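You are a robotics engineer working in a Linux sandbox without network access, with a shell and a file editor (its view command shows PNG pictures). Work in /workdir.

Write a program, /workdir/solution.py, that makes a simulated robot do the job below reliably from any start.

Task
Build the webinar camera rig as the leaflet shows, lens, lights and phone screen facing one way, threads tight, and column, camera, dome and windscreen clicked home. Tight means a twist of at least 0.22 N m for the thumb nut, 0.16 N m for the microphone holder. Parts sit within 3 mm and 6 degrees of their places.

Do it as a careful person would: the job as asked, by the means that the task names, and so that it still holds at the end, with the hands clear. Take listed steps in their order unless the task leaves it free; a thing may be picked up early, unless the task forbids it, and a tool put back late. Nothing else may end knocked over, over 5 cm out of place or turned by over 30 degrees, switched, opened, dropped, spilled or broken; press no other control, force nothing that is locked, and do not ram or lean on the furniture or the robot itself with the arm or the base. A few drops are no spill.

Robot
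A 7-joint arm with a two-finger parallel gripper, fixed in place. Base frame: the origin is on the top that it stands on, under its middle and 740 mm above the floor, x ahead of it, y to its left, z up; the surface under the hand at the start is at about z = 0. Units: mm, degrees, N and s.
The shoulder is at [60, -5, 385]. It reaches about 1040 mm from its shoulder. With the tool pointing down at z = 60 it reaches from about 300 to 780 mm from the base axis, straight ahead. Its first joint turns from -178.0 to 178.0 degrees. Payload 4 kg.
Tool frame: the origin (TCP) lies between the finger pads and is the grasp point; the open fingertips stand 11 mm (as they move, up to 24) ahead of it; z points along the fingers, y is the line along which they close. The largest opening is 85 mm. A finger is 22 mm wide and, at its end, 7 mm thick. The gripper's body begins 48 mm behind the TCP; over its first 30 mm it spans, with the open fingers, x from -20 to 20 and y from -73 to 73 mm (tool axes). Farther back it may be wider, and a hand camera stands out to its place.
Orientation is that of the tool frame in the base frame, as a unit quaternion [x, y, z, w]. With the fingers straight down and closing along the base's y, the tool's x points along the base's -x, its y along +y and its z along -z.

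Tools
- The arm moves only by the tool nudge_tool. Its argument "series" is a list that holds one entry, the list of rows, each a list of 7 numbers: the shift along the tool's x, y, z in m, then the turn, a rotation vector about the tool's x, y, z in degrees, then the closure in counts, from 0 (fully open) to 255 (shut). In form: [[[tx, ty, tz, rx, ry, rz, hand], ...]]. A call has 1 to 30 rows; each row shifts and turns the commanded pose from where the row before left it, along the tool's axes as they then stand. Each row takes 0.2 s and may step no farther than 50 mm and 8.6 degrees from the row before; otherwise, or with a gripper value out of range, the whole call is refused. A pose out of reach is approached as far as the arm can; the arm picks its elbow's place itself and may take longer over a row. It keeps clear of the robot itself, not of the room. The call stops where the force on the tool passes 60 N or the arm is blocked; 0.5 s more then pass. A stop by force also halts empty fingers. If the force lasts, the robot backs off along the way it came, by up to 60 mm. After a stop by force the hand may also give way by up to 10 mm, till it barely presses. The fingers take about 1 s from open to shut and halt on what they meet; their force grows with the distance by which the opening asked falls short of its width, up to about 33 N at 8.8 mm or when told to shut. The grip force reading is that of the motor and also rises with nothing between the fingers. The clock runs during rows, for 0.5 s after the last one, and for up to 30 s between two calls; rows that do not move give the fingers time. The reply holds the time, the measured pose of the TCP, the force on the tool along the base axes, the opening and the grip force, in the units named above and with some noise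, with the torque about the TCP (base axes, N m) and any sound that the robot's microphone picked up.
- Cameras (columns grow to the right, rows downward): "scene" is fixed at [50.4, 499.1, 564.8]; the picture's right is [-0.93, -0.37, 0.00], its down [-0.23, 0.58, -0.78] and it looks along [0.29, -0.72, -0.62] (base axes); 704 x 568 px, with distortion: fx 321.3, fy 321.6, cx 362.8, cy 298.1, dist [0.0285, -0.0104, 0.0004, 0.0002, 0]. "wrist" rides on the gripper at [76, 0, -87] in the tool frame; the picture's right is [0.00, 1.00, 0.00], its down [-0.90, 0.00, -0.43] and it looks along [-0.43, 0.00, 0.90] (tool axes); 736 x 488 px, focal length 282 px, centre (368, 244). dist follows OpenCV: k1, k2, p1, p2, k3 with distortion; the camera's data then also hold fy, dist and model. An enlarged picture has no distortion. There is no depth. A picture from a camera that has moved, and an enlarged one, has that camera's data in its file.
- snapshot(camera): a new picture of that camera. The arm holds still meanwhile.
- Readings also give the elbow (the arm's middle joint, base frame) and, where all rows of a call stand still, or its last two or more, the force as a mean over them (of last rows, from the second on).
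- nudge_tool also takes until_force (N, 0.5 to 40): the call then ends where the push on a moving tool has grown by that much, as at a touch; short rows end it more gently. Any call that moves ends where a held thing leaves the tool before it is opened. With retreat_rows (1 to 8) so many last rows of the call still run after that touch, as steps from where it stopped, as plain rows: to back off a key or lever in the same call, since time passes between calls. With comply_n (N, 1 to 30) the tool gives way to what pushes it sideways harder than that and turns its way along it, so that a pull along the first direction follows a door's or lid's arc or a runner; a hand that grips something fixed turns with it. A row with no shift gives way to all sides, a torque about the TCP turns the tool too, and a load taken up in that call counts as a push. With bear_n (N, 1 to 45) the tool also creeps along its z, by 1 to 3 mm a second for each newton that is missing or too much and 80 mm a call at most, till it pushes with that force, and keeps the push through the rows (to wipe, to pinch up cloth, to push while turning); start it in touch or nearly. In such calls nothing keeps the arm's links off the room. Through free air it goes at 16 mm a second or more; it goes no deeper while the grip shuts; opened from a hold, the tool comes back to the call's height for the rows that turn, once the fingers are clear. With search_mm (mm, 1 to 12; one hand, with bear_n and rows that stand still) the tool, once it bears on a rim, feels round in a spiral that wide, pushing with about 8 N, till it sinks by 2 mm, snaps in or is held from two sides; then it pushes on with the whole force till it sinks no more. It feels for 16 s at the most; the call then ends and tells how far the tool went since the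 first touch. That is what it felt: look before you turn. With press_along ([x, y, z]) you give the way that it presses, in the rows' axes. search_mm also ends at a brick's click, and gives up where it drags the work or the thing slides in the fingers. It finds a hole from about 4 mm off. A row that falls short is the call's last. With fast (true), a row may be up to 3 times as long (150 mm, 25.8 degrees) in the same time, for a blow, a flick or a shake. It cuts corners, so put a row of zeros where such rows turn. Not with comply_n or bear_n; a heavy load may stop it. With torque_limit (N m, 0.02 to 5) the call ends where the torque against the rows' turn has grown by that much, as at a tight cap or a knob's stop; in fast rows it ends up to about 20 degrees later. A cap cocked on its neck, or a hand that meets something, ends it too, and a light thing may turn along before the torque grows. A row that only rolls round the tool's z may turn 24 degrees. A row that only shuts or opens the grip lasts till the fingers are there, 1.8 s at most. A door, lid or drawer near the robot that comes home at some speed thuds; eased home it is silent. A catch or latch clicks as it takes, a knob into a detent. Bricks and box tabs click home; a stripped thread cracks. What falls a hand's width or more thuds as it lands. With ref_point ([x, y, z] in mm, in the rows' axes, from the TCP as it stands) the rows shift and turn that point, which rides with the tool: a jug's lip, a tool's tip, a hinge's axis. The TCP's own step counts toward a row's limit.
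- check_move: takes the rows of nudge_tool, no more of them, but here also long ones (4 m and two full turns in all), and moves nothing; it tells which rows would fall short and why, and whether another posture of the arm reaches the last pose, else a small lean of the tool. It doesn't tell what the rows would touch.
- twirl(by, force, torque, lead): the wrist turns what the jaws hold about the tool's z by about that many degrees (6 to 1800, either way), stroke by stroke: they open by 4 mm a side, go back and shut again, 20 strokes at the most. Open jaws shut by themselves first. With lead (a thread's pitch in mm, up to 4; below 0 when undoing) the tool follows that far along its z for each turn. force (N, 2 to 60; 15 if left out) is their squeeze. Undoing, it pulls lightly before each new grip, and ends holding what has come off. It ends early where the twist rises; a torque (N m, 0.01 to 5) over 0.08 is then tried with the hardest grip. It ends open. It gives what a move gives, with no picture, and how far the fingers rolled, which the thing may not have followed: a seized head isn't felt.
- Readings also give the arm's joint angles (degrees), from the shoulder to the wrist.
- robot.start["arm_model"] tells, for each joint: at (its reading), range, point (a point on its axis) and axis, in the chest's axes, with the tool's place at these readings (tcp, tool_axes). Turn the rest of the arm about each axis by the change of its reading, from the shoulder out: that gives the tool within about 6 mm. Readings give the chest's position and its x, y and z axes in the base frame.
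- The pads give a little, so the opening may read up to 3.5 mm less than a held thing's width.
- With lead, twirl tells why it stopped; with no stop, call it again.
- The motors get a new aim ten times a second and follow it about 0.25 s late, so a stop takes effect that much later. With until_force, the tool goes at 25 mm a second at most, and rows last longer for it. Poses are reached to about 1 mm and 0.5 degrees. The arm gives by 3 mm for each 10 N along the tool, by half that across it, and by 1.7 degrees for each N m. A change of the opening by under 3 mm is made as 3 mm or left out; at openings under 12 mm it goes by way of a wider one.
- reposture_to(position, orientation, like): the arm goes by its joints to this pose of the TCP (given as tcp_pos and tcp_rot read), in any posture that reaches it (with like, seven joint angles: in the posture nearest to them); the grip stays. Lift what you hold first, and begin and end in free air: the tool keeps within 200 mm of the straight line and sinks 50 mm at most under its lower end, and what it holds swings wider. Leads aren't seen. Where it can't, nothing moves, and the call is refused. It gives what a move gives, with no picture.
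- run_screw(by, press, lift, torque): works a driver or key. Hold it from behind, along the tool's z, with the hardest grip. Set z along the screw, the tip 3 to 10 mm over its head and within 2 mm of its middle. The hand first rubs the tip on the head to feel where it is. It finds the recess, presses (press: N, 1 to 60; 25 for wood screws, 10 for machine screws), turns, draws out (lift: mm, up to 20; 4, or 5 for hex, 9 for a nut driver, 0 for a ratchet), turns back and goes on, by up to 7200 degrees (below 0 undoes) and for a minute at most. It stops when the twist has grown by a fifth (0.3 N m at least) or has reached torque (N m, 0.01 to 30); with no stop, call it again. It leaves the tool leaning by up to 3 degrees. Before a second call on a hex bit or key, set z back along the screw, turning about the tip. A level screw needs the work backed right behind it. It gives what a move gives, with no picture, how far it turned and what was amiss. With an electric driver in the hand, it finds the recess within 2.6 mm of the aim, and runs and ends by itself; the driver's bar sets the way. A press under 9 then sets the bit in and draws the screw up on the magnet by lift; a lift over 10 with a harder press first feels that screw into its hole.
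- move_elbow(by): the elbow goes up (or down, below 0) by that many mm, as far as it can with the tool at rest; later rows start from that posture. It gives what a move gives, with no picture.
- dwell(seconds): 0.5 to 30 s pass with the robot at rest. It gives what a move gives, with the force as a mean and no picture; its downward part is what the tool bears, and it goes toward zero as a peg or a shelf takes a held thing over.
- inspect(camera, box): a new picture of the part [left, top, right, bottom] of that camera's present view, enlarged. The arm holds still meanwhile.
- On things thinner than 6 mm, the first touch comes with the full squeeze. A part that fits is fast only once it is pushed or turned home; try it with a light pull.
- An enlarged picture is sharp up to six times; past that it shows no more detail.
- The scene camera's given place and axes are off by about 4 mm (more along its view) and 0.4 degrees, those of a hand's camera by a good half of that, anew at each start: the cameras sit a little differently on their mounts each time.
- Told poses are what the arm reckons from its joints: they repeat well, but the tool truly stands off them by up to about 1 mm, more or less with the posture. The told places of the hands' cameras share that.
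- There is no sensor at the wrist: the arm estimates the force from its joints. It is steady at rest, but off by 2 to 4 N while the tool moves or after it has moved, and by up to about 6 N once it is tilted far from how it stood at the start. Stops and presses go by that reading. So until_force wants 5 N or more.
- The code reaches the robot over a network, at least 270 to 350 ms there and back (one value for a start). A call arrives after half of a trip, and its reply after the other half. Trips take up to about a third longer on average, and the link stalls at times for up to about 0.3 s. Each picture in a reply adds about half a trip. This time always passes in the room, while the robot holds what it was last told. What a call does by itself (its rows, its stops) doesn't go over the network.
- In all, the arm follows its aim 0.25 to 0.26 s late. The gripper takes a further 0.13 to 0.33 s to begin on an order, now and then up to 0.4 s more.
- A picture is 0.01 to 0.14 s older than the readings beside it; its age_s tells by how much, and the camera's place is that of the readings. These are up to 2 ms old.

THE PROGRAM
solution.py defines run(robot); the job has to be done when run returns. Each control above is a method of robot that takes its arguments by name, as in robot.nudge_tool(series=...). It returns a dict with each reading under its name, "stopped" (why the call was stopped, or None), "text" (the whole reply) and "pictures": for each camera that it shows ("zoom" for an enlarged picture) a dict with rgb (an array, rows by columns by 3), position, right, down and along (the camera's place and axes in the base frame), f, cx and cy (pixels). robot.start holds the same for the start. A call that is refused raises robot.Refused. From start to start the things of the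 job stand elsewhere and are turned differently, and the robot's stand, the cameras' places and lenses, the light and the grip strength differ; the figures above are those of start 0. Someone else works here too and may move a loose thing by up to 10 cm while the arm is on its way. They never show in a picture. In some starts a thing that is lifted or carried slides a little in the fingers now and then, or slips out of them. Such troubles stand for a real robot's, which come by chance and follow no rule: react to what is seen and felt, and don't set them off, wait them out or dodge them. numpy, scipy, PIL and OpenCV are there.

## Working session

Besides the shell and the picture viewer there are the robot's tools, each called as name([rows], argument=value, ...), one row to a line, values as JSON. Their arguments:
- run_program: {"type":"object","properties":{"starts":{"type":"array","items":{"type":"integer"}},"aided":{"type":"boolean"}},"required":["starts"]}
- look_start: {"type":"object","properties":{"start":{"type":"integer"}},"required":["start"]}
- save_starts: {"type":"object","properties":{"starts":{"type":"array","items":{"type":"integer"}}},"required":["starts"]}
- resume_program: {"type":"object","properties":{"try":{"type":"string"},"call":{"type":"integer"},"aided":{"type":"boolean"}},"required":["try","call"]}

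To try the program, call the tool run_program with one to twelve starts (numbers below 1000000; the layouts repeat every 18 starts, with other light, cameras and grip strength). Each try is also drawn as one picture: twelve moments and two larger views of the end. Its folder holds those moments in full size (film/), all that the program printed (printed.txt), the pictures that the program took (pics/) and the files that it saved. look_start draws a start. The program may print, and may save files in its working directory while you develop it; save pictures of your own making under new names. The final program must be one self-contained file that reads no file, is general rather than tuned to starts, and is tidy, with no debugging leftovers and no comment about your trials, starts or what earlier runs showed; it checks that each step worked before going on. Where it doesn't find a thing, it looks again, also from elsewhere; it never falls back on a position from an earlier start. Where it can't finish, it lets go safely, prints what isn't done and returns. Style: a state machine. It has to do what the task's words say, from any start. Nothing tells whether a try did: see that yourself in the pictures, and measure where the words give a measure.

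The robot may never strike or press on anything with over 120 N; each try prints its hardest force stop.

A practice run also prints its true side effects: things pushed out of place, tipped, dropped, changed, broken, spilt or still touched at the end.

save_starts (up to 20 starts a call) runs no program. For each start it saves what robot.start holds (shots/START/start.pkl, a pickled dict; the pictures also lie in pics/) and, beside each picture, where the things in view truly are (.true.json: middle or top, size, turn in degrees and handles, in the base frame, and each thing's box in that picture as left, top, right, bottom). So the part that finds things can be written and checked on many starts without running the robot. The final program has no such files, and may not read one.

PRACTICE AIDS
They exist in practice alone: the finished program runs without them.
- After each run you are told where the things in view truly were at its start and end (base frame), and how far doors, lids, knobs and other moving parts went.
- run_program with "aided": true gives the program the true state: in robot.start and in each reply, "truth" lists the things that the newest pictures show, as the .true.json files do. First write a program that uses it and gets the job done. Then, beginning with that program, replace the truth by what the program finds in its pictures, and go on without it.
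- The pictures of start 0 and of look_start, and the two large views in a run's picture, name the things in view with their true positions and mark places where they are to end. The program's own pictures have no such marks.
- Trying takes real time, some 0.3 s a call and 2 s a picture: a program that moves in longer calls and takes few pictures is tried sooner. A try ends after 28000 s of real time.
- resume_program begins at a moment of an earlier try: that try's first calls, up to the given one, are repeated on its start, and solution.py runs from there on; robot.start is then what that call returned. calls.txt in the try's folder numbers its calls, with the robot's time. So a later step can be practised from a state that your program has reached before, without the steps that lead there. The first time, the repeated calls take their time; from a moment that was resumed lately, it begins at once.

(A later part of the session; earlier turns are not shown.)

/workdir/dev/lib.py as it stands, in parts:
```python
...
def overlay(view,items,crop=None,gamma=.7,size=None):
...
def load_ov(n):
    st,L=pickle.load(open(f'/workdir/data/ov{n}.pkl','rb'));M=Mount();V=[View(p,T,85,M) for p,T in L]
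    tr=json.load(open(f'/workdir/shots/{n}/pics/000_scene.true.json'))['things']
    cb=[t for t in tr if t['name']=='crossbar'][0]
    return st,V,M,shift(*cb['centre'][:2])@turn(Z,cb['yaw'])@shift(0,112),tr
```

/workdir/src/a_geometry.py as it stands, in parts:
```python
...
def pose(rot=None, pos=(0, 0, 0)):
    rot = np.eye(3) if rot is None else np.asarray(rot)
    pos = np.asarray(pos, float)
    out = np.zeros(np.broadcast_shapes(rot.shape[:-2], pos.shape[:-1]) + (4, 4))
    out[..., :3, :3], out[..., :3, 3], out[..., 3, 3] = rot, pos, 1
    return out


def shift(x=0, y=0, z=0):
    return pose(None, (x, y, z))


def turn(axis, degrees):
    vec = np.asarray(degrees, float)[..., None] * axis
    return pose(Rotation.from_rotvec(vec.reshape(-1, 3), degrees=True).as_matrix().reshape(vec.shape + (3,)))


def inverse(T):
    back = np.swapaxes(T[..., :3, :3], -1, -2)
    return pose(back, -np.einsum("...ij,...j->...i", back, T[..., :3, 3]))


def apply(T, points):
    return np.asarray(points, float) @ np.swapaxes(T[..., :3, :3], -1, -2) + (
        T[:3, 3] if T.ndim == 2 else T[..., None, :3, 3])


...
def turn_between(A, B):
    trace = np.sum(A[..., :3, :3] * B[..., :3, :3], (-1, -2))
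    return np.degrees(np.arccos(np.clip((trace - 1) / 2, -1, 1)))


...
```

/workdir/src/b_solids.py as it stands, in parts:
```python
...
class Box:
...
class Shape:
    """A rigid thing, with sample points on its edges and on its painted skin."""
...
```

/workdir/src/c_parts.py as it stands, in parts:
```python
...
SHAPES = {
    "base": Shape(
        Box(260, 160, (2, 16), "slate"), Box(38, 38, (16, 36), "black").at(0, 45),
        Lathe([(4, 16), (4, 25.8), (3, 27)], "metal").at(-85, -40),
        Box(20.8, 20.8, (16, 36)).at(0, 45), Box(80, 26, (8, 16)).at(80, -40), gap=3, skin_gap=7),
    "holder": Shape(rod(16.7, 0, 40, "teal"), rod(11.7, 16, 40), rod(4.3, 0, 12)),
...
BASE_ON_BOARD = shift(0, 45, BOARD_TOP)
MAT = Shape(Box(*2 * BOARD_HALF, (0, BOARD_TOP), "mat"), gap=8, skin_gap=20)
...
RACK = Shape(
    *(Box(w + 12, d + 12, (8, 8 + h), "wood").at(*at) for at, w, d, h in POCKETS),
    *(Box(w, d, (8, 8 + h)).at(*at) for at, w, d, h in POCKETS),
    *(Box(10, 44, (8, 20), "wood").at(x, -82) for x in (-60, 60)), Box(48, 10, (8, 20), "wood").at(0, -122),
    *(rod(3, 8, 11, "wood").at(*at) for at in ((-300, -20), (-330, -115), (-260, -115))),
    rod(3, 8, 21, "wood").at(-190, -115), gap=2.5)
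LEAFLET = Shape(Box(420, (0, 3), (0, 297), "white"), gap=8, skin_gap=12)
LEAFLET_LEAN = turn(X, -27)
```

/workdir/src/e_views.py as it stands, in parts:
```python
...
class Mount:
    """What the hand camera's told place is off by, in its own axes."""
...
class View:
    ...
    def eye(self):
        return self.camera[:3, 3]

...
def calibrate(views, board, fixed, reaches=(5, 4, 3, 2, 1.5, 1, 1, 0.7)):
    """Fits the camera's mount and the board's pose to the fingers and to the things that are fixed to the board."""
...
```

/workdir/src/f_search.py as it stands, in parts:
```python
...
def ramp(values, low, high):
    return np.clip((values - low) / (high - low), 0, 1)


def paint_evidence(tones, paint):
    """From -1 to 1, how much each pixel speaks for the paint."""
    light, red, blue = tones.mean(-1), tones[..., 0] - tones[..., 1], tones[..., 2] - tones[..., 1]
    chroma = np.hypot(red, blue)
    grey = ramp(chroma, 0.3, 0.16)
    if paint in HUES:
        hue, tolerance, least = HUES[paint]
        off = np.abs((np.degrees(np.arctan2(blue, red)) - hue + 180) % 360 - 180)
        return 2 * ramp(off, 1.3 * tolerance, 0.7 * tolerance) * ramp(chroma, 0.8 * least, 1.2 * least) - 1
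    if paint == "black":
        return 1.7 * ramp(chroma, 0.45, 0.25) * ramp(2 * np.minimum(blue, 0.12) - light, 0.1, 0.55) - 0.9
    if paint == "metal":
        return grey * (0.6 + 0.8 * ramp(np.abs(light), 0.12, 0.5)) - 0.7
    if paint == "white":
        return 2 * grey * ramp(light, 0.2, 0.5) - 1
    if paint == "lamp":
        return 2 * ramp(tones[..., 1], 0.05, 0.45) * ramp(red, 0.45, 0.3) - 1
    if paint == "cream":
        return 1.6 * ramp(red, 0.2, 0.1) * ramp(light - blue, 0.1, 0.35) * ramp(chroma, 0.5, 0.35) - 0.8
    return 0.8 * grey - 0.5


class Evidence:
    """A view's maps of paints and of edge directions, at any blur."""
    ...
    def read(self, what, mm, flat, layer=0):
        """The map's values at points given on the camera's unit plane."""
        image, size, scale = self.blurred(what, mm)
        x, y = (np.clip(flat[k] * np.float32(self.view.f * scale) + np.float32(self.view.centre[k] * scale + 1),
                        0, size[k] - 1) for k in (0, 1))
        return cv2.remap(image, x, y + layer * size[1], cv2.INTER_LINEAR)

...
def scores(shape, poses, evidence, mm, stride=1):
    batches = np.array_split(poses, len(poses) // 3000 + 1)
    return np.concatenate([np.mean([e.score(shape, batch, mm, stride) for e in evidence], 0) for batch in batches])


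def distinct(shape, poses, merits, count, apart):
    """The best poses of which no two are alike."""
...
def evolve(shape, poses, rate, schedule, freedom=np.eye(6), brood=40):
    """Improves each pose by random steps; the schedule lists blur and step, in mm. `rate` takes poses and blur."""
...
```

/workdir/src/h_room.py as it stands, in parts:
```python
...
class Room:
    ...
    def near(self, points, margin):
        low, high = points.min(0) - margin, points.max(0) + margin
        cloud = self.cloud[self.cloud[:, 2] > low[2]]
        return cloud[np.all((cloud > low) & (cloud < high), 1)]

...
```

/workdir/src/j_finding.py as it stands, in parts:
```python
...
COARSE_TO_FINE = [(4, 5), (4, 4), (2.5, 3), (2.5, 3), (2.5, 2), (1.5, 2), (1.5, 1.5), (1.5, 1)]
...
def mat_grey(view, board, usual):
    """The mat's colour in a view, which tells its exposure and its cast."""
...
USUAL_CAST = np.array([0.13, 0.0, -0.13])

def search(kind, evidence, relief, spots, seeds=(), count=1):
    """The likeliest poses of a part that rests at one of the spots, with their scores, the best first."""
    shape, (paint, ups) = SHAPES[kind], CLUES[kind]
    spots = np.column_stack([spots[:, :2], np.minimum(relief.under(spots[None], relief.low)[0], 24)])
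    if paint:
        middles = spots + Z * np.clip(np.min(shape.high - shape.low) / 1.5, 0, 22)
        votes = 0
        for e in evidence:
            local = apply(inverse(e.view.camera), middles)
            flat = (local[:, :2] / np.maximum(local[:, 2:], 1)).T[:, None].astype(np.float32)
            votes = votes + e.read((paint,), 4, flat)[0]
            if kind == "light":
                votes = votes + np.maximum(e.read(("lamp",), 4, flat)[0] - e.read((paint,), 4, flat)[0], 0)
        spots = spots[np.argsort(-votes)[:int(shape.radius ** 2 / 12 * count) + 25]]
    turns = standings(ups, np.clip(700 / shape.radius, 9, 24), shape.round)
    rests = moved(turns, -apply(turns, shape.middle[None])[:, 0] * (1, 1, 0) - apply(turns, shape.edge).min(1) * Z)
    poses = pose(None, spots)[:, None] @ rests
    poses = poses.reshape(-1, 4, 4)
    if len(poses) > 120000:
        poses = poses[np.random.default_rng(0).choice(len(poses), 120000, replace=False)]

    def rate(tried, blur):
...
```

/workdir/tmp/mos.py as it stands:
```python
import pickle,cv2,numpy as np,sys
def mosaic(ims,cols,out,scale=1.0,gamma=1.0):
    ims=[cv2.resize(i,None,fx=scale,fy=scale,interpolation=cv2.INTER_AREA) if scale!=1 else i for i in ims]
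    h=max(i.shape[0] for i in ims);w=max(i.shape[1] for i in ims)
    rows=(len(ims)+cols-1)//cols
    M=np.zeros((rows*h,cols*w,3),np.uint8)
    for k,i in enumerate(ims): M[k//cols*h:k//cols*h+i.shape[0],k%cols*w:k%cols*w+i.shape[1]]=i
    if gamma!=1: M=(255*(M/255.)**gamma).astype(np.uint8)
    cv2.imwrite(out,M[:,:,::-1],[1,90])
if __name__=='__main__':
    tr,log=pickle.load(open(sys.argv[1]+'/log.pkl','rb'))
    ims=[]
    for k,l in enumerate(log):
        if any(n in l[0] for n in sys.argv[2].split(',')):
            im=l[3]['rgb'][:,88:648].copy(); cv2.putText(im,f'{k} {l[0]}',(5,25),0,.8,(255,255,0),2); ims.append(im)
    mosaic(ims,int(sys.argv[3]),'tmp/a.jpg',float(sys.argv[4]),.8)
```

View /workdir/tmp/a.jpg

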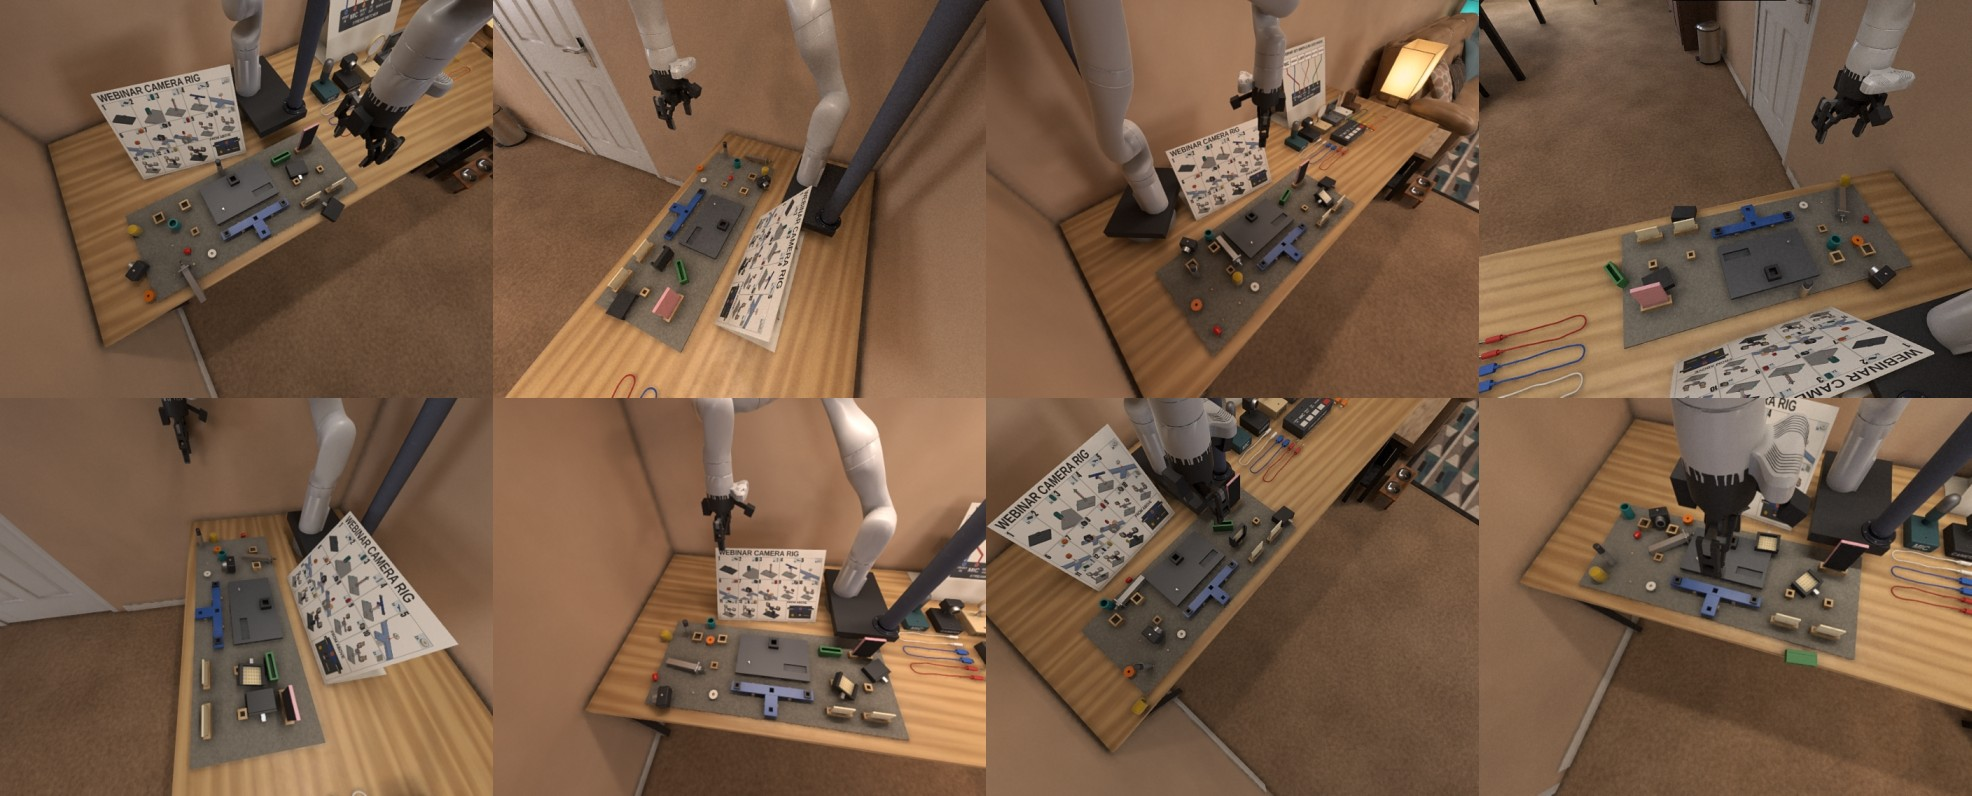

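```bash
cd /workdir
python3 - <<'EOF'
s=open('src/c_parts.py').read()
s=s.replace('''LEAFLET = Shape(Box(420, (0, 3), (0, 297), "white"), gap=8, skin_gap=12)
LEAFLET_LEAN = turn(X, -27)
''','''SHAPES["leaflet"] = Shape(Box(420, (0, 2), (0, 297), "paper"), gap=8, skin_gap=12)
LEAFLET_LEAN = turn(X, -27)
# Where on the board the kit keeps its parts.
HOMES = {"crossbar": [shift(0, -82, 20)], "washer": [shift(-190, -115, 16)], "phone": [shift(320, 85, 8)],
         "diffuser": [shift(x, -120, 8) for x in (210, 320)], "light": [shift(x, -30, 9) for x in (210, 320)],
         "camera": [shift(-210, -15, 9)], "column": [shift(-200, 90, 8)], "microphone": [shift(-300, 90, 8)]}
''')
open('src/c_parts.py','w').write(s)
s=open('src/f_search.py').read()
s=s.replace('''    if paint == "lamp":''','''    if paint == "paper":
        return 1.6 * grey * ramp(light, 0.05, 0.35) - 0.6
    if paint == "lamp":''')
open('src/f_search.py','w').write(s)
s=open('src/j_finding.py').read()
s+='''def straightened(picture):
    """A picture of the fixed camera as a view without distortion."""
    if "dist" in picture:
        lens, plain = (np.array([[picture["f"], 0, picture["cx"] - 0.5], [0, fy, picture["cy"] - 0.5], [0, 0, 1]])
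                       for fy in (picture["fy"], picture["f"]))
        picture = dict(picture, rgb=cv2.undistort(picture["rgb"], lens, np.array(picture["dist"], float), None, plain))
    return View(picture, None, None, Mount())


ON_THE_LEVEL = np.diag([1, 1, 0, 0, 0, 1.0])
LANDMARKS = [(SHAPES["crossbar"], HOMES["crossbar"][0]), (SHAPES["base"], BASE_ON_BOARD), (RACK, np.eye(4))]


def find_board(views, near=None):
    """The board's pose and its score, by the crossbar, the base, the mat and the rack on it."""
    def rate(boards, blur):
        return sum(scores(shape, boards @ T, evidence, blur) for shape, T in [*LANDMARKS, (MAT, np.eye(4))])

    if near is not None:
        evidence = [Evidence(v, mat_grey(v, near, None), np.linalg.norm(v.eye - near[:3, 3])) for v in views]
        boards, merits = evolve(SHAPES["base"], np.array([near] * 4), rate, [(6, 9), (6, 6), *COARSE_TO_FINE], ON_THE_LEVEL)
        return boards[merits.argmax()], merits.max()
    evidence = [Evidence(v, USUAL_CAST + np.log(np.median(v.rgb) + 4), 600) for v in views]
    spots = np.array([(x, y, 25) for x in range(-900, 901, 10) for y in range(-900, 901, 10) if 200 < np.hypot(x, y) < 950])
    spots = spots[np.argsort(-votes_for("blue", spots, evidence))[:350]] - 5 * Z
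    bars = (pose(None, spots)[:, None] @ turn(Z, np.arange(0, 360, 6))).reshape(-1, 4, 4)
    boards = bars @ inverse(HOMES["crossbar"][0])
    boards = boards[np.argsort(-scores(SHAPES["crossbar"], bars, evidence, 9, stride=3))[:3000]]
    boards = distinct(SHAPES["base"], boards, rate(boards, 9), 12, 40)
    boards, merits = evolve(SHAPES["base"], boards, rate, [(9, 9), (9, 7), (6, 6), (6, 4), (4, 4), (4, 3)], ON_THE_LEVEL)
    return boards[merits.argmax()], merits.max()


def find_leaflet(evidence, middle, extent):
    """The leaflet's pose and its score; it stands within some mm of a pose of its lower edge."""
    shape, offsets = SHAPES["leaflet"], np.arange(-extent, extent + 1, 15)
    places = np.array([middle @ shift(x, y) for x in offsets for y in offsets])
    poses = (places[:, None] @ turn(Z, np.arange(-45, 46, 5)) @ LEAFLET_LEAN).reshape(-1, 4, 4)

    def rate(tried, blur):
        return scores(shape, tried, evidence, blur)

    poses = distinct(shape, poses, scores(shape, poses, evidence, 9, stride=2), 5, 30)
    poses, merits = evolve(shape, poses, rate, [(9, 10), (9, 7), (6, 6), (6, 4), (4, 4), (4, 3)], ON_THE_LEVEL)
    return poses[merits.argmax()], merits.max()


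'''
old=s[s.index("        votes = 0\n"):s.index("        spots = spots[np.argsort(-votes)")]
s=s.replace(old,'''        votes = votes_for(paint, middles, evidence)
        if kind == "light":
            votes = np.maximum(votes, votes_for("lamp", middles, evidence) - 0.3)
''')
s=s.replace('''def search(kind''','''def votes_for(paint, points, evidence):
    """How much the views speak for the paint at each point."""
    votes = 0
    for e in evidence:
        local = apply(inverse(e.view.camera), points)
        flat = (local[:, :2] / np.maximum(local[:, 2:], 1)).T[:, :, None].astype(np.float32)
        votes = votes + np.concatenate([e.read((paint,), 4, part) for part in np.array_split(flat, 8, 1)])[:, 0]
    return votes / len(evidence)


def search(kind''')
open('src/j_finding.py','w').write(s)
EOF
cat > tmp/s2.py <<'EOF'
exec(open('/workdir/dev/lib.py').read())
ims=[]
for n in range(18):
    st,V,M,B,tr=load_ov(n);t=time.time()
    sc=straightened(st['pictures']['scene']);w=View(st['pictures']['wrist'],pose(Rotation.from_quat(st['tcp_rot']).as_matrix(),st['tcp_pos']),85,M)
    b,m=find_board([sc,w]);D=inverse(B)@b;t1=time.time()-t
    ev=[Evidence(v,mat_grey(v,b,None),600) for v in (sc,w)]
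    L,ml=find_leaflet(ev,b@shift(0,230),150)
    tl=[t for t in tr if t['name']=='rig leaflet']
    b2,m2=find_board(V,b);D2=inverse(B)@b2
    print(n,D[:2,3],turn_between(B,b).round(1),round(m,2),round(t1,1),'|',D2[:2,3],turn_between(B,b2).round(1),round(m2,2),'| leaf',round(ml,2),[apply(inverse(L@inverse(LEAFLET_LEAN)),t['centre'])[:2] for t in tl],round(time.time()-t,1))
    ims.append(overlay(sc,[(SHAPES['leaflet'],L),(MAT,b)]))
mosaic(ims,6,'tmp/a.jpg',.45)
EOF
timeout 550 python3 tmp/s2.py
```

```text
0 [-2.35 -2.53] 0.1 2.96 1.7 | [ 2.03 -2.78] 0.1 1.2 | leaf 0.6 [array([ 9.97, 83.93])] 4.6
1 [-4.94  0.67] 0.5 2.85 0.7 | [0.54 1.2 ] 0.2 1.29 | leaf 0.81 [] 3.4
2 [-1.03 -0.04] 0.1 3.02 0.6 | [ 0.2  -0.65] 0.0 1.67 | leaf 0.89 [] 3.0
3 [-0.95 -2.35] 0.5 2.79 0.7 | [-3.2   1.78] 0.1 1.34 | leaf 0.71 [] 2.9
4 [-0.89  1.18] 0.3 3.4 0.6 | [1.01 1.78] 0.3 1.1 | leaf 0.47 [] 3.1
5 [0.61 1.51] 0.1 3.2 0.6 | [0.46 0.41] 0.0 1.72 | leaf 0.37 [] 2.9
6 [0.98 2.22] 0.1 2.74 0.6 | [ 0.04 -0.48] 0.0 1.64 | leaf 0.94 [array([ 0.06, 91.33])] 3.1
7 [-3.67 -1.06] 0.2 3.55 0.6 | [0.2  1.37] 0.1 1.09 | leaf 1.0 [array([ 1.05, 81.6 ])] 3.0
8 [1.92 1.41] 0.1 3.32 0.7 | [-0.54 -0.62] 0.0 1.07 | leaf 0.31 [] 3.3
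9 [1.84 0.29] 0.2 2.74 0.7 | [-0.28 -0.18] 0.0 1.55 | leaf 0.89 [] 2.9
10 [-4.94 -1.68] 0.4 2.56 0.6 | [ 1.31 -3.61] 0.0 1.06 | leaf 0.67 [] 3.1
11 [-0.73 -4.99] 0.0 2.7 0.6 | [-5.59 -3.84] 0.2 1.1 | leaf 0.71 [] 3.1
12 [-2.83  0.11] 0.2 1.66 0.6 | [-0.22  0.89] 0.1 1.28 | leaf 0.51 [] 3.1
13 [-0.38  1.72] 0.1 3.03 0.6 | [-1.2   0.51] 0.1 1.72 | leaf 0.79 [array([-7.71, 77.98])] 3.2
14 [-3.62 -0.39] 0.1 2.15 0.8 | [-3.22 -0.17] 0.2 0.73 | leaf 0.91 [array([ 3.76, 82.26])] 3.4
15 [1.17 4.52] 0.4 1.94 0.6 | [ 1.49 -3.08] 0.2 1.11 | leaf 0.88 [array([ 0.13, 84.57])] 3.1
16 [-3.23 -2.74] 0.4 3.45 0.7 | [-3.82  0.18] 0.4 1.11 | leaf 0.74 [array([ 5.73, 82.6 ])] 3.4
17 [5.06 0.9 ] 0.3 3.12 0.7 | [ 2.07 -0.28] 0.1 1.42 | leaf 0.96 [] 3.2
```

```bash
cd /workdir && ls -la src dev tmp data && wc -l src/*.py
```

```text
data:
total 318520
drwxr-xr-x  2 agent agent     4096 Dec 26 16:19 .
drwxr-xr-x 10 agent agent     4096 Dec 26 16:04 ..
-rw-r--r--  1 agent agent     1562 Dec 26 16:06 cal.pkl
-rw-r--r--  1 agent agent     4478 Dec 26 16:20 cal2.pkl
-rw-r--r--  1 agent agent 18305161 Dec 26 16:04 ov0.pkl
-rw-r--r--  1 agent agent 18475187 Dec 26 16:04 ov1.pkl
-rw-r--r--  1 agent agent 18624575 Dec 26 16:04 ov10.pkl
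-rw-r--r--  1 agent agent 18351536 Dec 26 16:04 ov11.pkl
-rw-r--r--  1 agent agent 18552335 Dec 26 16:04 ov12.pkl
-rw-r--r--  1 agent agent 18466343 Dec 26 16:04 ov13.pkl
-rw-r--r--  1 agent agent 17232685 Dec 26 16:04 ov14.pkl
-rw-r--r--  1 agent agent 17574074 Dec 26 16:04 ov15.pkl
-rw-r--r--  1 agent agent 18545842 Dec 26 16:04 ov16.pkl
-rw-r--r--  1 agent agent 18466357 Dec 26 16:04 ov17.pkl
-rw-r--r--  1 agent agent 18009533 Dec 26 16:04 ov2.pkl
-rw-r--r--  1 agent agent 17642769 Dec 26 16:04 ov3.pkl
-rw-r--r--  1 agent agent 18366790 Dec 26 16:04 ov4.pkl
-rw-r--r--  1 agent agent 17605238 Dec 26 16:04 ov5.pkl
-rw-r--r--  1 agent agent 18365823 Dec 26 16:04 ov6.pkl
-rw-r--r--  1 agent agent 17678097 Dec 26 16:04 ov7.pkl
-rw-r--r--  1 agent agent 18340343 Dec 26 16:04 ov8.pkl
-rw-r--r--  1 agent agent 17501454 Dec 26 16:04 ov9.pkl

dev:
total 36
drwxr-xr-x  2 agent agent 4096 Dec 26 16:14 .
drwxr-xr-x 10 agent agent 4096 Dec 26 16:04 ..
-rw-r--r--  1 agent agent 1267 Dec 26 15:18 base0.py
-rw-r--r--  1 agent agent  232 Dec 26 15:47 build.py
-rw-r--r--  1 agent agent 2673 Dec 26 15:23 kin0.py
-rw-r--r--  1 agent agent 4603 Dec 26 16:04 lib.py
-rw-r--r--  1 agent agent 1621 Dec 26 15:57 t_collect.py
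-rw-r--r--  1 agent agent  906 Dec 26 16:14 t_settle.py

src:
total 96
drwxr-xr-x  2 agent agent  4096 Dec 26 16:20 .
drwxr-xr-x 10 agent agent  4096 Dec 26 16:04 ..
-rw-r--r--  1 agent agent  2739 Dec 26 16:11 a_geometry.py
-rw-r--r--  1 agent agent  9544 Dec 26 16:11 b_solids.py
-rw-r--r--  1 agent agent  3820 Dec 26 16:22 c_parts.py
-rw-r--r--  1 agent agent  1954 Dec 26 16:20 d_hand.py
-rw-r--r--  1 agent agent  9458 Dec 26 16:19 e_views.py
-rw-r--r--  1 agent agent  8480 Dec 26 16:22 f_search.py
-rw-r--r--  1 agent agent  4724 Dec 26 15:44 g_arm.py
-rw-r--r--  1 agent agent  3353 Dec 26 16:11 h_room.py
-rw-r--r--  1 agent agent 12698 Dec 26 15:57 i_motion.py
-rw-r--r--  1 agent agent  8273 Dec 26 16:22 j_finding.py

tmp:
total 25132
drwxr-xr-x  2 agent agent     4096 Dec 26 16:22 .
drwxr-xr-x 10 agent agent     4096 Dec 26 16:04 ..
-rw-r--r--  1 agent agent   358939 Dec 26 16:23 a.jpg
-rw-r--r--  1 agent agent   251738 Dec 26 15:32 b.jpg
-rw-r--r--  1 agent agent     1922 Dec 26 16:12 close12.pkl
-rw-r--r--  1 agent agent     1918 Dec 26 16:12 close6.pkl
-rw-r--r--  1 agent agent      710 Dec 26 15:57 d1.py
-rw-r--r--  1 agent agent      619 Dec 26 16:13 f1.py
-rw-r--r--  1 agent agent      613 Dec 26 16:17 f2.py
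-rw-r--r--  1 agent agent     1655 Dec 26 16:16 f3.py
-rw-r--r--  1 agent agent      818 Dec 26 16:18 f4.py
-rw-r--r--  1 agent agent      620 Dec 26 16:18 f5.py
-rw-r--r--  1 agent agent      917 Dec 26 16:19 f6.py
-rw-r--r--  1 agent agent     1634 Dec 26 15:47 fake.py
-rw-r--r--  1 agent agent     3592 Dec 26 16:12 found.pkl
-rw-r--r--  1 agent agent      995 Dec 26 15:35 g.py
-rw-r--r--  1 agent agent      583 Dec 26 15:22 k.py
-rw-r--r--  1 agent agent      930 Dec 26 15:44 k2.py
-rw-r--r--  1 agent agent  3386506 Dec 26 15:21 leaf.png
-rw-r--r--  1 agent agent 17720617 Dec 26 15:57 log.pkl
-rw-r--r--  1 agent agent      721 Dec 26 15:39 m1.py
-rw-r--r--  1 agent agent     1562 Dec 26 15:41 m2.py
-rw-r--r--  1 agent agent     1874 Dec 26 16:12 m3.py
-rw-r--r--  1 agent agent      892 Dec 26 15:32 mos.py
-rw-r--r--  1 agent agent      754 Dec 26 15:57 o.txt
-rw-r--r--  1 agent agent      934 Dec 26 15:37 pl.py
-rw-r--r--  1 agent agent     1141 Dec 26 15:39 rect.py
-rw-r--r--  1 agent agent     2376 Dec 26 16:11 s1.py
-rw-r--r--  1 agent agent      843 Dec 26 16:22 s2.py
-rw-r--r--  1 agent agent   683028 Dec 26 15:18 sc0.jpg
-rw-r--r--  1 agent agent   656241 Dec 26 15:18 sc1.jpg
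-rw-r--r--  1 agent agent   631903 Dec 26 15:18 sc2.jpg
-rw-r--r--  1 agent agent      757 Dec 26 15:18 tr.py
-rw-r--r--  1 agent agent      163 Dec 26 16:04 v1.py
-rw-r--r--  1 agent agent     1350 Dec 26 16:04 v2.py
-rw-r--r--  1 agent agent     1173 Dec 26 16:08 v3.py
-rw-r--r--  1 agent agent     2191 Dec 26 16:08 v4.py
-rw-r--r--  1 agent agent   666006 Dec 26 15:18 wr0.jpg
-rw-r--r--  1 agent agent   661986 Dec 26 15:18 wr1.jpg
-rw-r--r--  1 agent agent   576875 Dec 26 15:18 wr2.jpg
   92 src/a_geometry.py
  197 src/b_solids.py
   57 src/c_parts.py
   48 src/d_hand.py
  195 src/e_views.py
  169 src/f_search.py
   92 src/g_arm.py
   67 src/h_room.py
  246 src/i_motion.py
  153 src/j_finding.py
 1316 total
```

```bash
cd /workdir && cat src/a_geometry.py src/b_solids.py
```

```text
import functools
import itertools

import cv2
import numpy as np
from scipy.spatial.transform import Rotation

# ---------------------------------------------------------------- geometry
# Poses are 4x4 matrices, lengths are in mm, angles in degrees.

X, Y, Z = np.eye(3)
CORNERS = np.array(list(itertools.product((-1, 1), repeat=3)))


def unit(v):
    return v / np.maximum(np.linalg.norm(v, axis=-1, keepdims=True), 1e-9)


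def pose(rot=None, pos=(0, 0, 0)):
    rot = np.eye(3) if rot is None else np.asarray(rot)
    pos = np.asarray(pos, float)
    out = np.zeros(np.broadcast_shapes(rot.shape[:-2], pos.shape[:-1]) + (4, 4))
    out[..., :3, :3], out[..., :3, 3], out[..., 3, 3] = rot, pos, 1
    return out


def shift(x=0, y=0, z=0):
    return pose(None, (x, y, z))


def turn(axis, degrees):
    vec = np.asarray(degrees, float)[..., None] * axis
    return pose(Rotation.from_rotvec(vec.reshape(-1, 3), degrees=True).as_matrix().reshape(vec.shape + (3,)))


def inverse(T):
    back = np.swapaxes(T[..., :3, :3], -1, -2)
    return pose(back, -np.einsum("...ij,...j->...i", back, T[..., :3, 3]))


def apply(T, points):
    return np.asarray(points, float) @ np.swapaxes(T[..., :3, :3], -1, -2) + (
        T[:3, 3] if T.ndim == 2 else T[..., None, :3, 3])


def moved(T, by):
    out = T.copy()
    out[..., :3, 3] += by
    return out


def turned_about(T, point, rotvec):
    """T, turned by a rotation vector (radians) about a point."""
    rot = Rotation.from_rotvec(rotvec).as_matrix()
    return pose(rot, point - np.einsum("...ij,...j->...i", rot, point)) @ T


def angle(u, v):
    return np.degrees(np.arccos(np.clip(np.sum(unit(u) * unit(v), -1), -1, 1)))


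def turn_between(A, B):
    trace = np.sum(A[..., :3, :3] * B[..., :3, :3], (-1, -2))
    return np.degrees(np.arccos(np.clip((trace - 1) / 2, -1, 1)))


def swing(u, v):
    """The shortest rotation vector that takes direction u to direction v."""
    axis = np.cross(u, v)
    if np.linalg.norm(axis) < 1e-6:
        axis = np.cross(u, [0.36, 0.48, 0.8])
    return unit(axis) * np.radians(angle(u, v))


def blend(A, B, shares):
    shares = np.asarray(shares, float)[:, None]
    vec = Rotation.from_matrix(A[:3, :3].T @ B[:3, :3]).as_rotvec()
    return pose(A[:3, :3] @ Rotation.from_rotvec(shares * vec).as_matrix(),
                A[:3, 3] + shares * (B[:3, 3] - A[:3, 3]))


def sphere_points(count):
    k = np.arange(count) + 0.5
    z, phi = 1 - 2 * k / count, k * np.pi * (1 + 5 ** 0.5)
    return np.stack([np.sqrt(1 - z * z) * np.cos(phi), np.sqrt(1 - z * z) * np.sin(phi), z], 1)


def spread(low, high, gap, least=1):
    count = max(least, int(round((high - low) / gap)))
    return low + (np.arange(count) + 0.5) / count * (high - low)


# ------------------------------------------------------------------ solids
# A shape is made of boxes and turned bodies; those without paint are holes.

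class Box:
    def __init__(self, x, y, z, paint=None):
        spans = [(-s / 2, s / 2) if np.isscalar(s) else s for s in (x, y, z)]
        self.low, self.high = np.array(spans, float).T
        self.paint = paint

    def at(self, x=0, y=0):
        low, high = self.low + (x, y, 0), self.high + (x, y, 0)
        return Box(*zip(low, high), self.paint)

    def inside(self, p):
        return np.all((p > self.low) & (p < self.high), -1)

    def planes(self):
        return np.vstack([np.eye(3), -np.eye(3)]), np.r_[self.high, -self.low]

    def edges(self, gap):
        """Runs of edge points: place, tangent, and the two facets' normals if the edge is smooth."""
        for k in range(3):
            i, j = (k + 1) % 3, (k + 2) % 3
            for a, b in itertools.product((self.low, self.high), repeat=2):
                along = spread(self.low[k], self.high[k], gap, 2)
                points = np.outer(along, np.eye(3)[k])
                points[:, i], points[:, j] = a[i], b[j]
                yield points, np.eye(3)[k], np.zeros(3), np.zeros(3)

    def skin(self, gap):
        for k in range(3):
            for side, sign in ((self.low, -1), (self.high, 1)):
                axes = [[side[k]] if i == k else spread(self.low[i], self.high[i], gap) for i in range(3)]
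                yield np.array(list(itertools.product(*axes))), sign * np.eye(3)[k]


class Lathe:
    FACETS = 40

    def __init__(self, profile, paint=None, place=None):
        self.radii, self.heights = np.array(profile, float).T
        self.paint = paint
        self.place = np.eye(4) if place is None else place

    def at(self, x=0, y=0):
        return Lathe(list(zip(self.radii, self.heights)), self.paint, shift(x, y) @ self.place)

    def inside(self, p):
        p = apply(inverse(self.place), p)
        return np.hypot(p[..., 0], p[..., 1]) < np.interp(p[..., 2], self.heights, self.radii, -1, -1)

    def ring(self, radius, height, phi):
        phi, radius, height = np.broadcast_arrays(phi, radius, height)
        return np.stack([radius * np.cos(phi), radius * np.sin(phi), height], -1).reshape(-1, 3)

    def bands(self):
        for k in range(len(self.radii) - 1):
            r, z = self.radii[k:k + 2], self.heights[k:k + 2]
            yield r, z, unit(np.array([z[1] - z[0], r[0] - r[1]])), np.hypot(r[1] - r[0], z[1] - z[0])

    def planes(self):
        phi = np.arange(20) * np.pi / 10
        normals, offsets = [np.array([Z, -Z])], [[self.heights[-1], -self.heights[0]]]
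        for r, z, normal, _ in self.bands():
            normals.append(self.ring(*normal, phi))
            offsets.append(np.full(20, normal @ (0.99 * r[0], z[0])))
        normals = np.vstack(normals) @ self.place[:3, :3].T
        return normals, np.concatenate(offsets) + normals @ self.place[:3, 3]

    def edges(self, gap):
        rot = self.place[:3, :3].T
        for radius, height in zip(self.radii, self.heights):
            if radius > 1:
                phi = spread(0, 2 * np.pi, gap / radius, 16)
                yield (apply(self.place, self.ring(radius, height, phi)),
                       self.ring(1, 0, phi + np.pi / 2) @ rot, np.zeros(3), np.zeros(3))
        if self.paint:
            phi, half = spread(0, 2 * np.pi, 2 * np.pi / self.FACETS), np.pi / self.FACETS
            for r, z, normal, length in self.bands():
                for s in spread(0, 1, gap / length):
                    yield (apply(self.place, self.ring(np.interp(s, (0, 1), r), np.interp(s, (0, 1), z), phi)),
                           self.ring(-normal[1], normal[0], phi) @ rot,
                           self.ring(*normal, phi - half) @ rot, self.ring(*normal, phi + half) @ rot)

    def skin(self, gap):
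        rot = self.place[:3, :3].T
        for r, z, normal, length in self.bands():
            for s in spread(0, 1, gap / length):
                radius = np.interp(s, (0, 1), r)
                phi = spread(0, 2 * np.pi, gap / radius, 8)
                yield apply(self.place, self.ring(radius, np.interp(s, (0, 1), z), phi)), self.ring(*normal, phi) @ rot
        for end, sign in ((0, -1), (-1, 1)):
            for radius in spread(0, self.radii[end], gap):
                phi = spread(0, 2 * np.pi, gap / max(radius, 0.1), 4)
                yield apply(self.place, self.ring(radius, self.heights[end], phi)), sign * Z @ rot


def rod(radius, low, high, paint=None, place=None):
    return Lathe([(radius, low), (radius, high)], paint, place)


def gather(runs):
    runs = [np.broadcast_arrays(*run) for run in runs]
    return [np.concatenate(column) for column in zip(*runs)]


class Shape:
    """A rigid thing, with sample points on its edges and on its painted skin."""

    def __init__(self, *pieces, gap=2.0, skin_gap=4.0):
        self.pieces, self.skin_gap = pieces, skin_gap
        self.solids = [piece for piece in pieces if piece.paint]
        self.round = all(isinstance(piece, Lathe) for piece in pieces)
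        self.paints = list(dict.fromkeys(piece.paint for piece in self.solids))
        planes = [piece.planes() for piece in self.solids]
        self.normals, self.offsets = (np.concatenate(column) for column in zip(*planes))
        self.starts = np.cumsum([0] + [len(offsets) for _, offsets in planes])[:-1]
        self.sample_edges(gap)
        self.sample_skin(skin_gap)
        self.cloud = np.vstack([self.skin, self.edge[~self.smooth][::2]])
        self.low, self.high = self.edge.min(0), self.edge.max(0)
        self.middle = (self.low + self.high) / 2
        self.radius = np.linalg.norm(self.edge - self.middle, axis=1).max()

    def paint_at(self, p):
        """At each point the number of its paint, from 1 on, or 0 in the air."""
        found = np.zeros(p.shape[:-1], int)
        for piece in self.pieces:
            found[piece.inside(p)] = self.paints.index(piece.paint) + 1 if piece.paint else 0
        return found

    def sample_edges(self, gap):
        point, tangent, left, right = gather(run for piece in self.pieces for run in piece.edges(gap))
        across = unit(np.cross(tangent, [0.36, 0.48, 0.8]))
        phi = np.arange(24)[:, None, None] * np.pi / 12 + 0.1
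        round_it = self.paint_at(point + 0.2 * (np.cos(phi) * across + np.sin(phi) * np.cross(tangent, across)))
        filled = np.sum(round_it > 0, 0)
        mixed = np.any((round_it > 0) & (round_it != round_it.max(0)), 0)
        smooth = np.any(left != 0, 1)
        keep = (filled > 0) & (filled < 24) & (smooth | mixed | (np.abs(filled - 12) > 1))
        self.edge, self.tangent, self.smooth = point[keep], tangent[keep], smooth[keep]
        self.left, self.right = left[keep], right[keep]

    def sample_skin(self, gap):
        point, normal, paint = gather((p, n, np.full((1, 3), self.paints.index(piece.paint) + 1))
                                      for piece in self.solids for p, n in piece.skin(gap))
        keep = (self.paint_at(point + 0.2 * normal) == 0) & (self.paint_at(point - 0.2 * normal) == paint[:, 0])
        self.skin, self.skin_normal, self.skin_paint = point[keep], normal[keep], paint[keep, 0] - 1

    def distance(self, points):
        """About how far the points lie outside; holes count as filled."""
        return np.maximum.reduceat(points @ self.normals.T - self.offsets, self.starts, axis=-1).min(-1)

    def hides(self, points, eye, grow=-0.25):
        """Whether the shape stands between each point and the eye."""
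        outside = points @ self.normals.T - self.offsets - grow
        rate = (eye - points) @ self.normals.T
        rate[np.abs(rate) < 1e-9] = 1e-9
        crossing = -outside / rate
        enter = np.maximum.reduceat(np.where(rate < 0, crossing, 0), self.starts, axis=1)
        leave = np.minimum.reduceat(np.where(rate > 0, crossing, 1), self.starts, axis=1)
        return np.any(np.maximum(enter, 0) < np.minimum(leave, 1), 1)

    def edges_seen(self, eye):
        ray = eye - self.edge
        outline = np.sum(self.left * ray, 1) * np.sum(self.right * ray, 1) <= 0
        index = np.flatnonzero(outline)
        return index[~self.hides(self.edge[index], eye)]

    def skin_seen(self, eye):
        index = np.flatnonzero(np.sum(self.skin_normal * unit(eye - self.skin), 1) > 0.2)
        return index[~self.hides(self.skin[index], eye)]

    def looks(self):
        """For each of SIGHTS, equally many seen points on edges and skin, and how much of each is seen."""
        rows = []
        for sight in SIGHTS:
            eye = self.middle + sight * max(350, 5 * self.radius)
            edge, skin = self.edges_seen(eye), self.skin_seen(eye)
            length = np.linalg.norm(np.cross(self.tangent[edge], sight), axis=1)
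            area = np.maximum(self.skin_normal[skin] @ sight, 0)
            edge, skin = edge[drawn(length, 120)], skin[drawn(area, 90)]
            rows.append((self.edge[edge], self.tangent[edge], self.skin[skin], self.skin_paint[skin],
                         length.sum(), area.sum()))
        edge, tangent, skin, paint, length, area = (np.array(column, np.float32) for column in zip(*rows))
        return edge, tangent, skin, paint, length / length.mean(), area / area.mean()


SIGHTS = sphere_points(140)


def drawn(weights, count):
    """So many indices, spread evenly by weight."""
    return np.searchsorted(np.cumsum(weights), spread(0, weights.sum(), weights.sum() / count))
```

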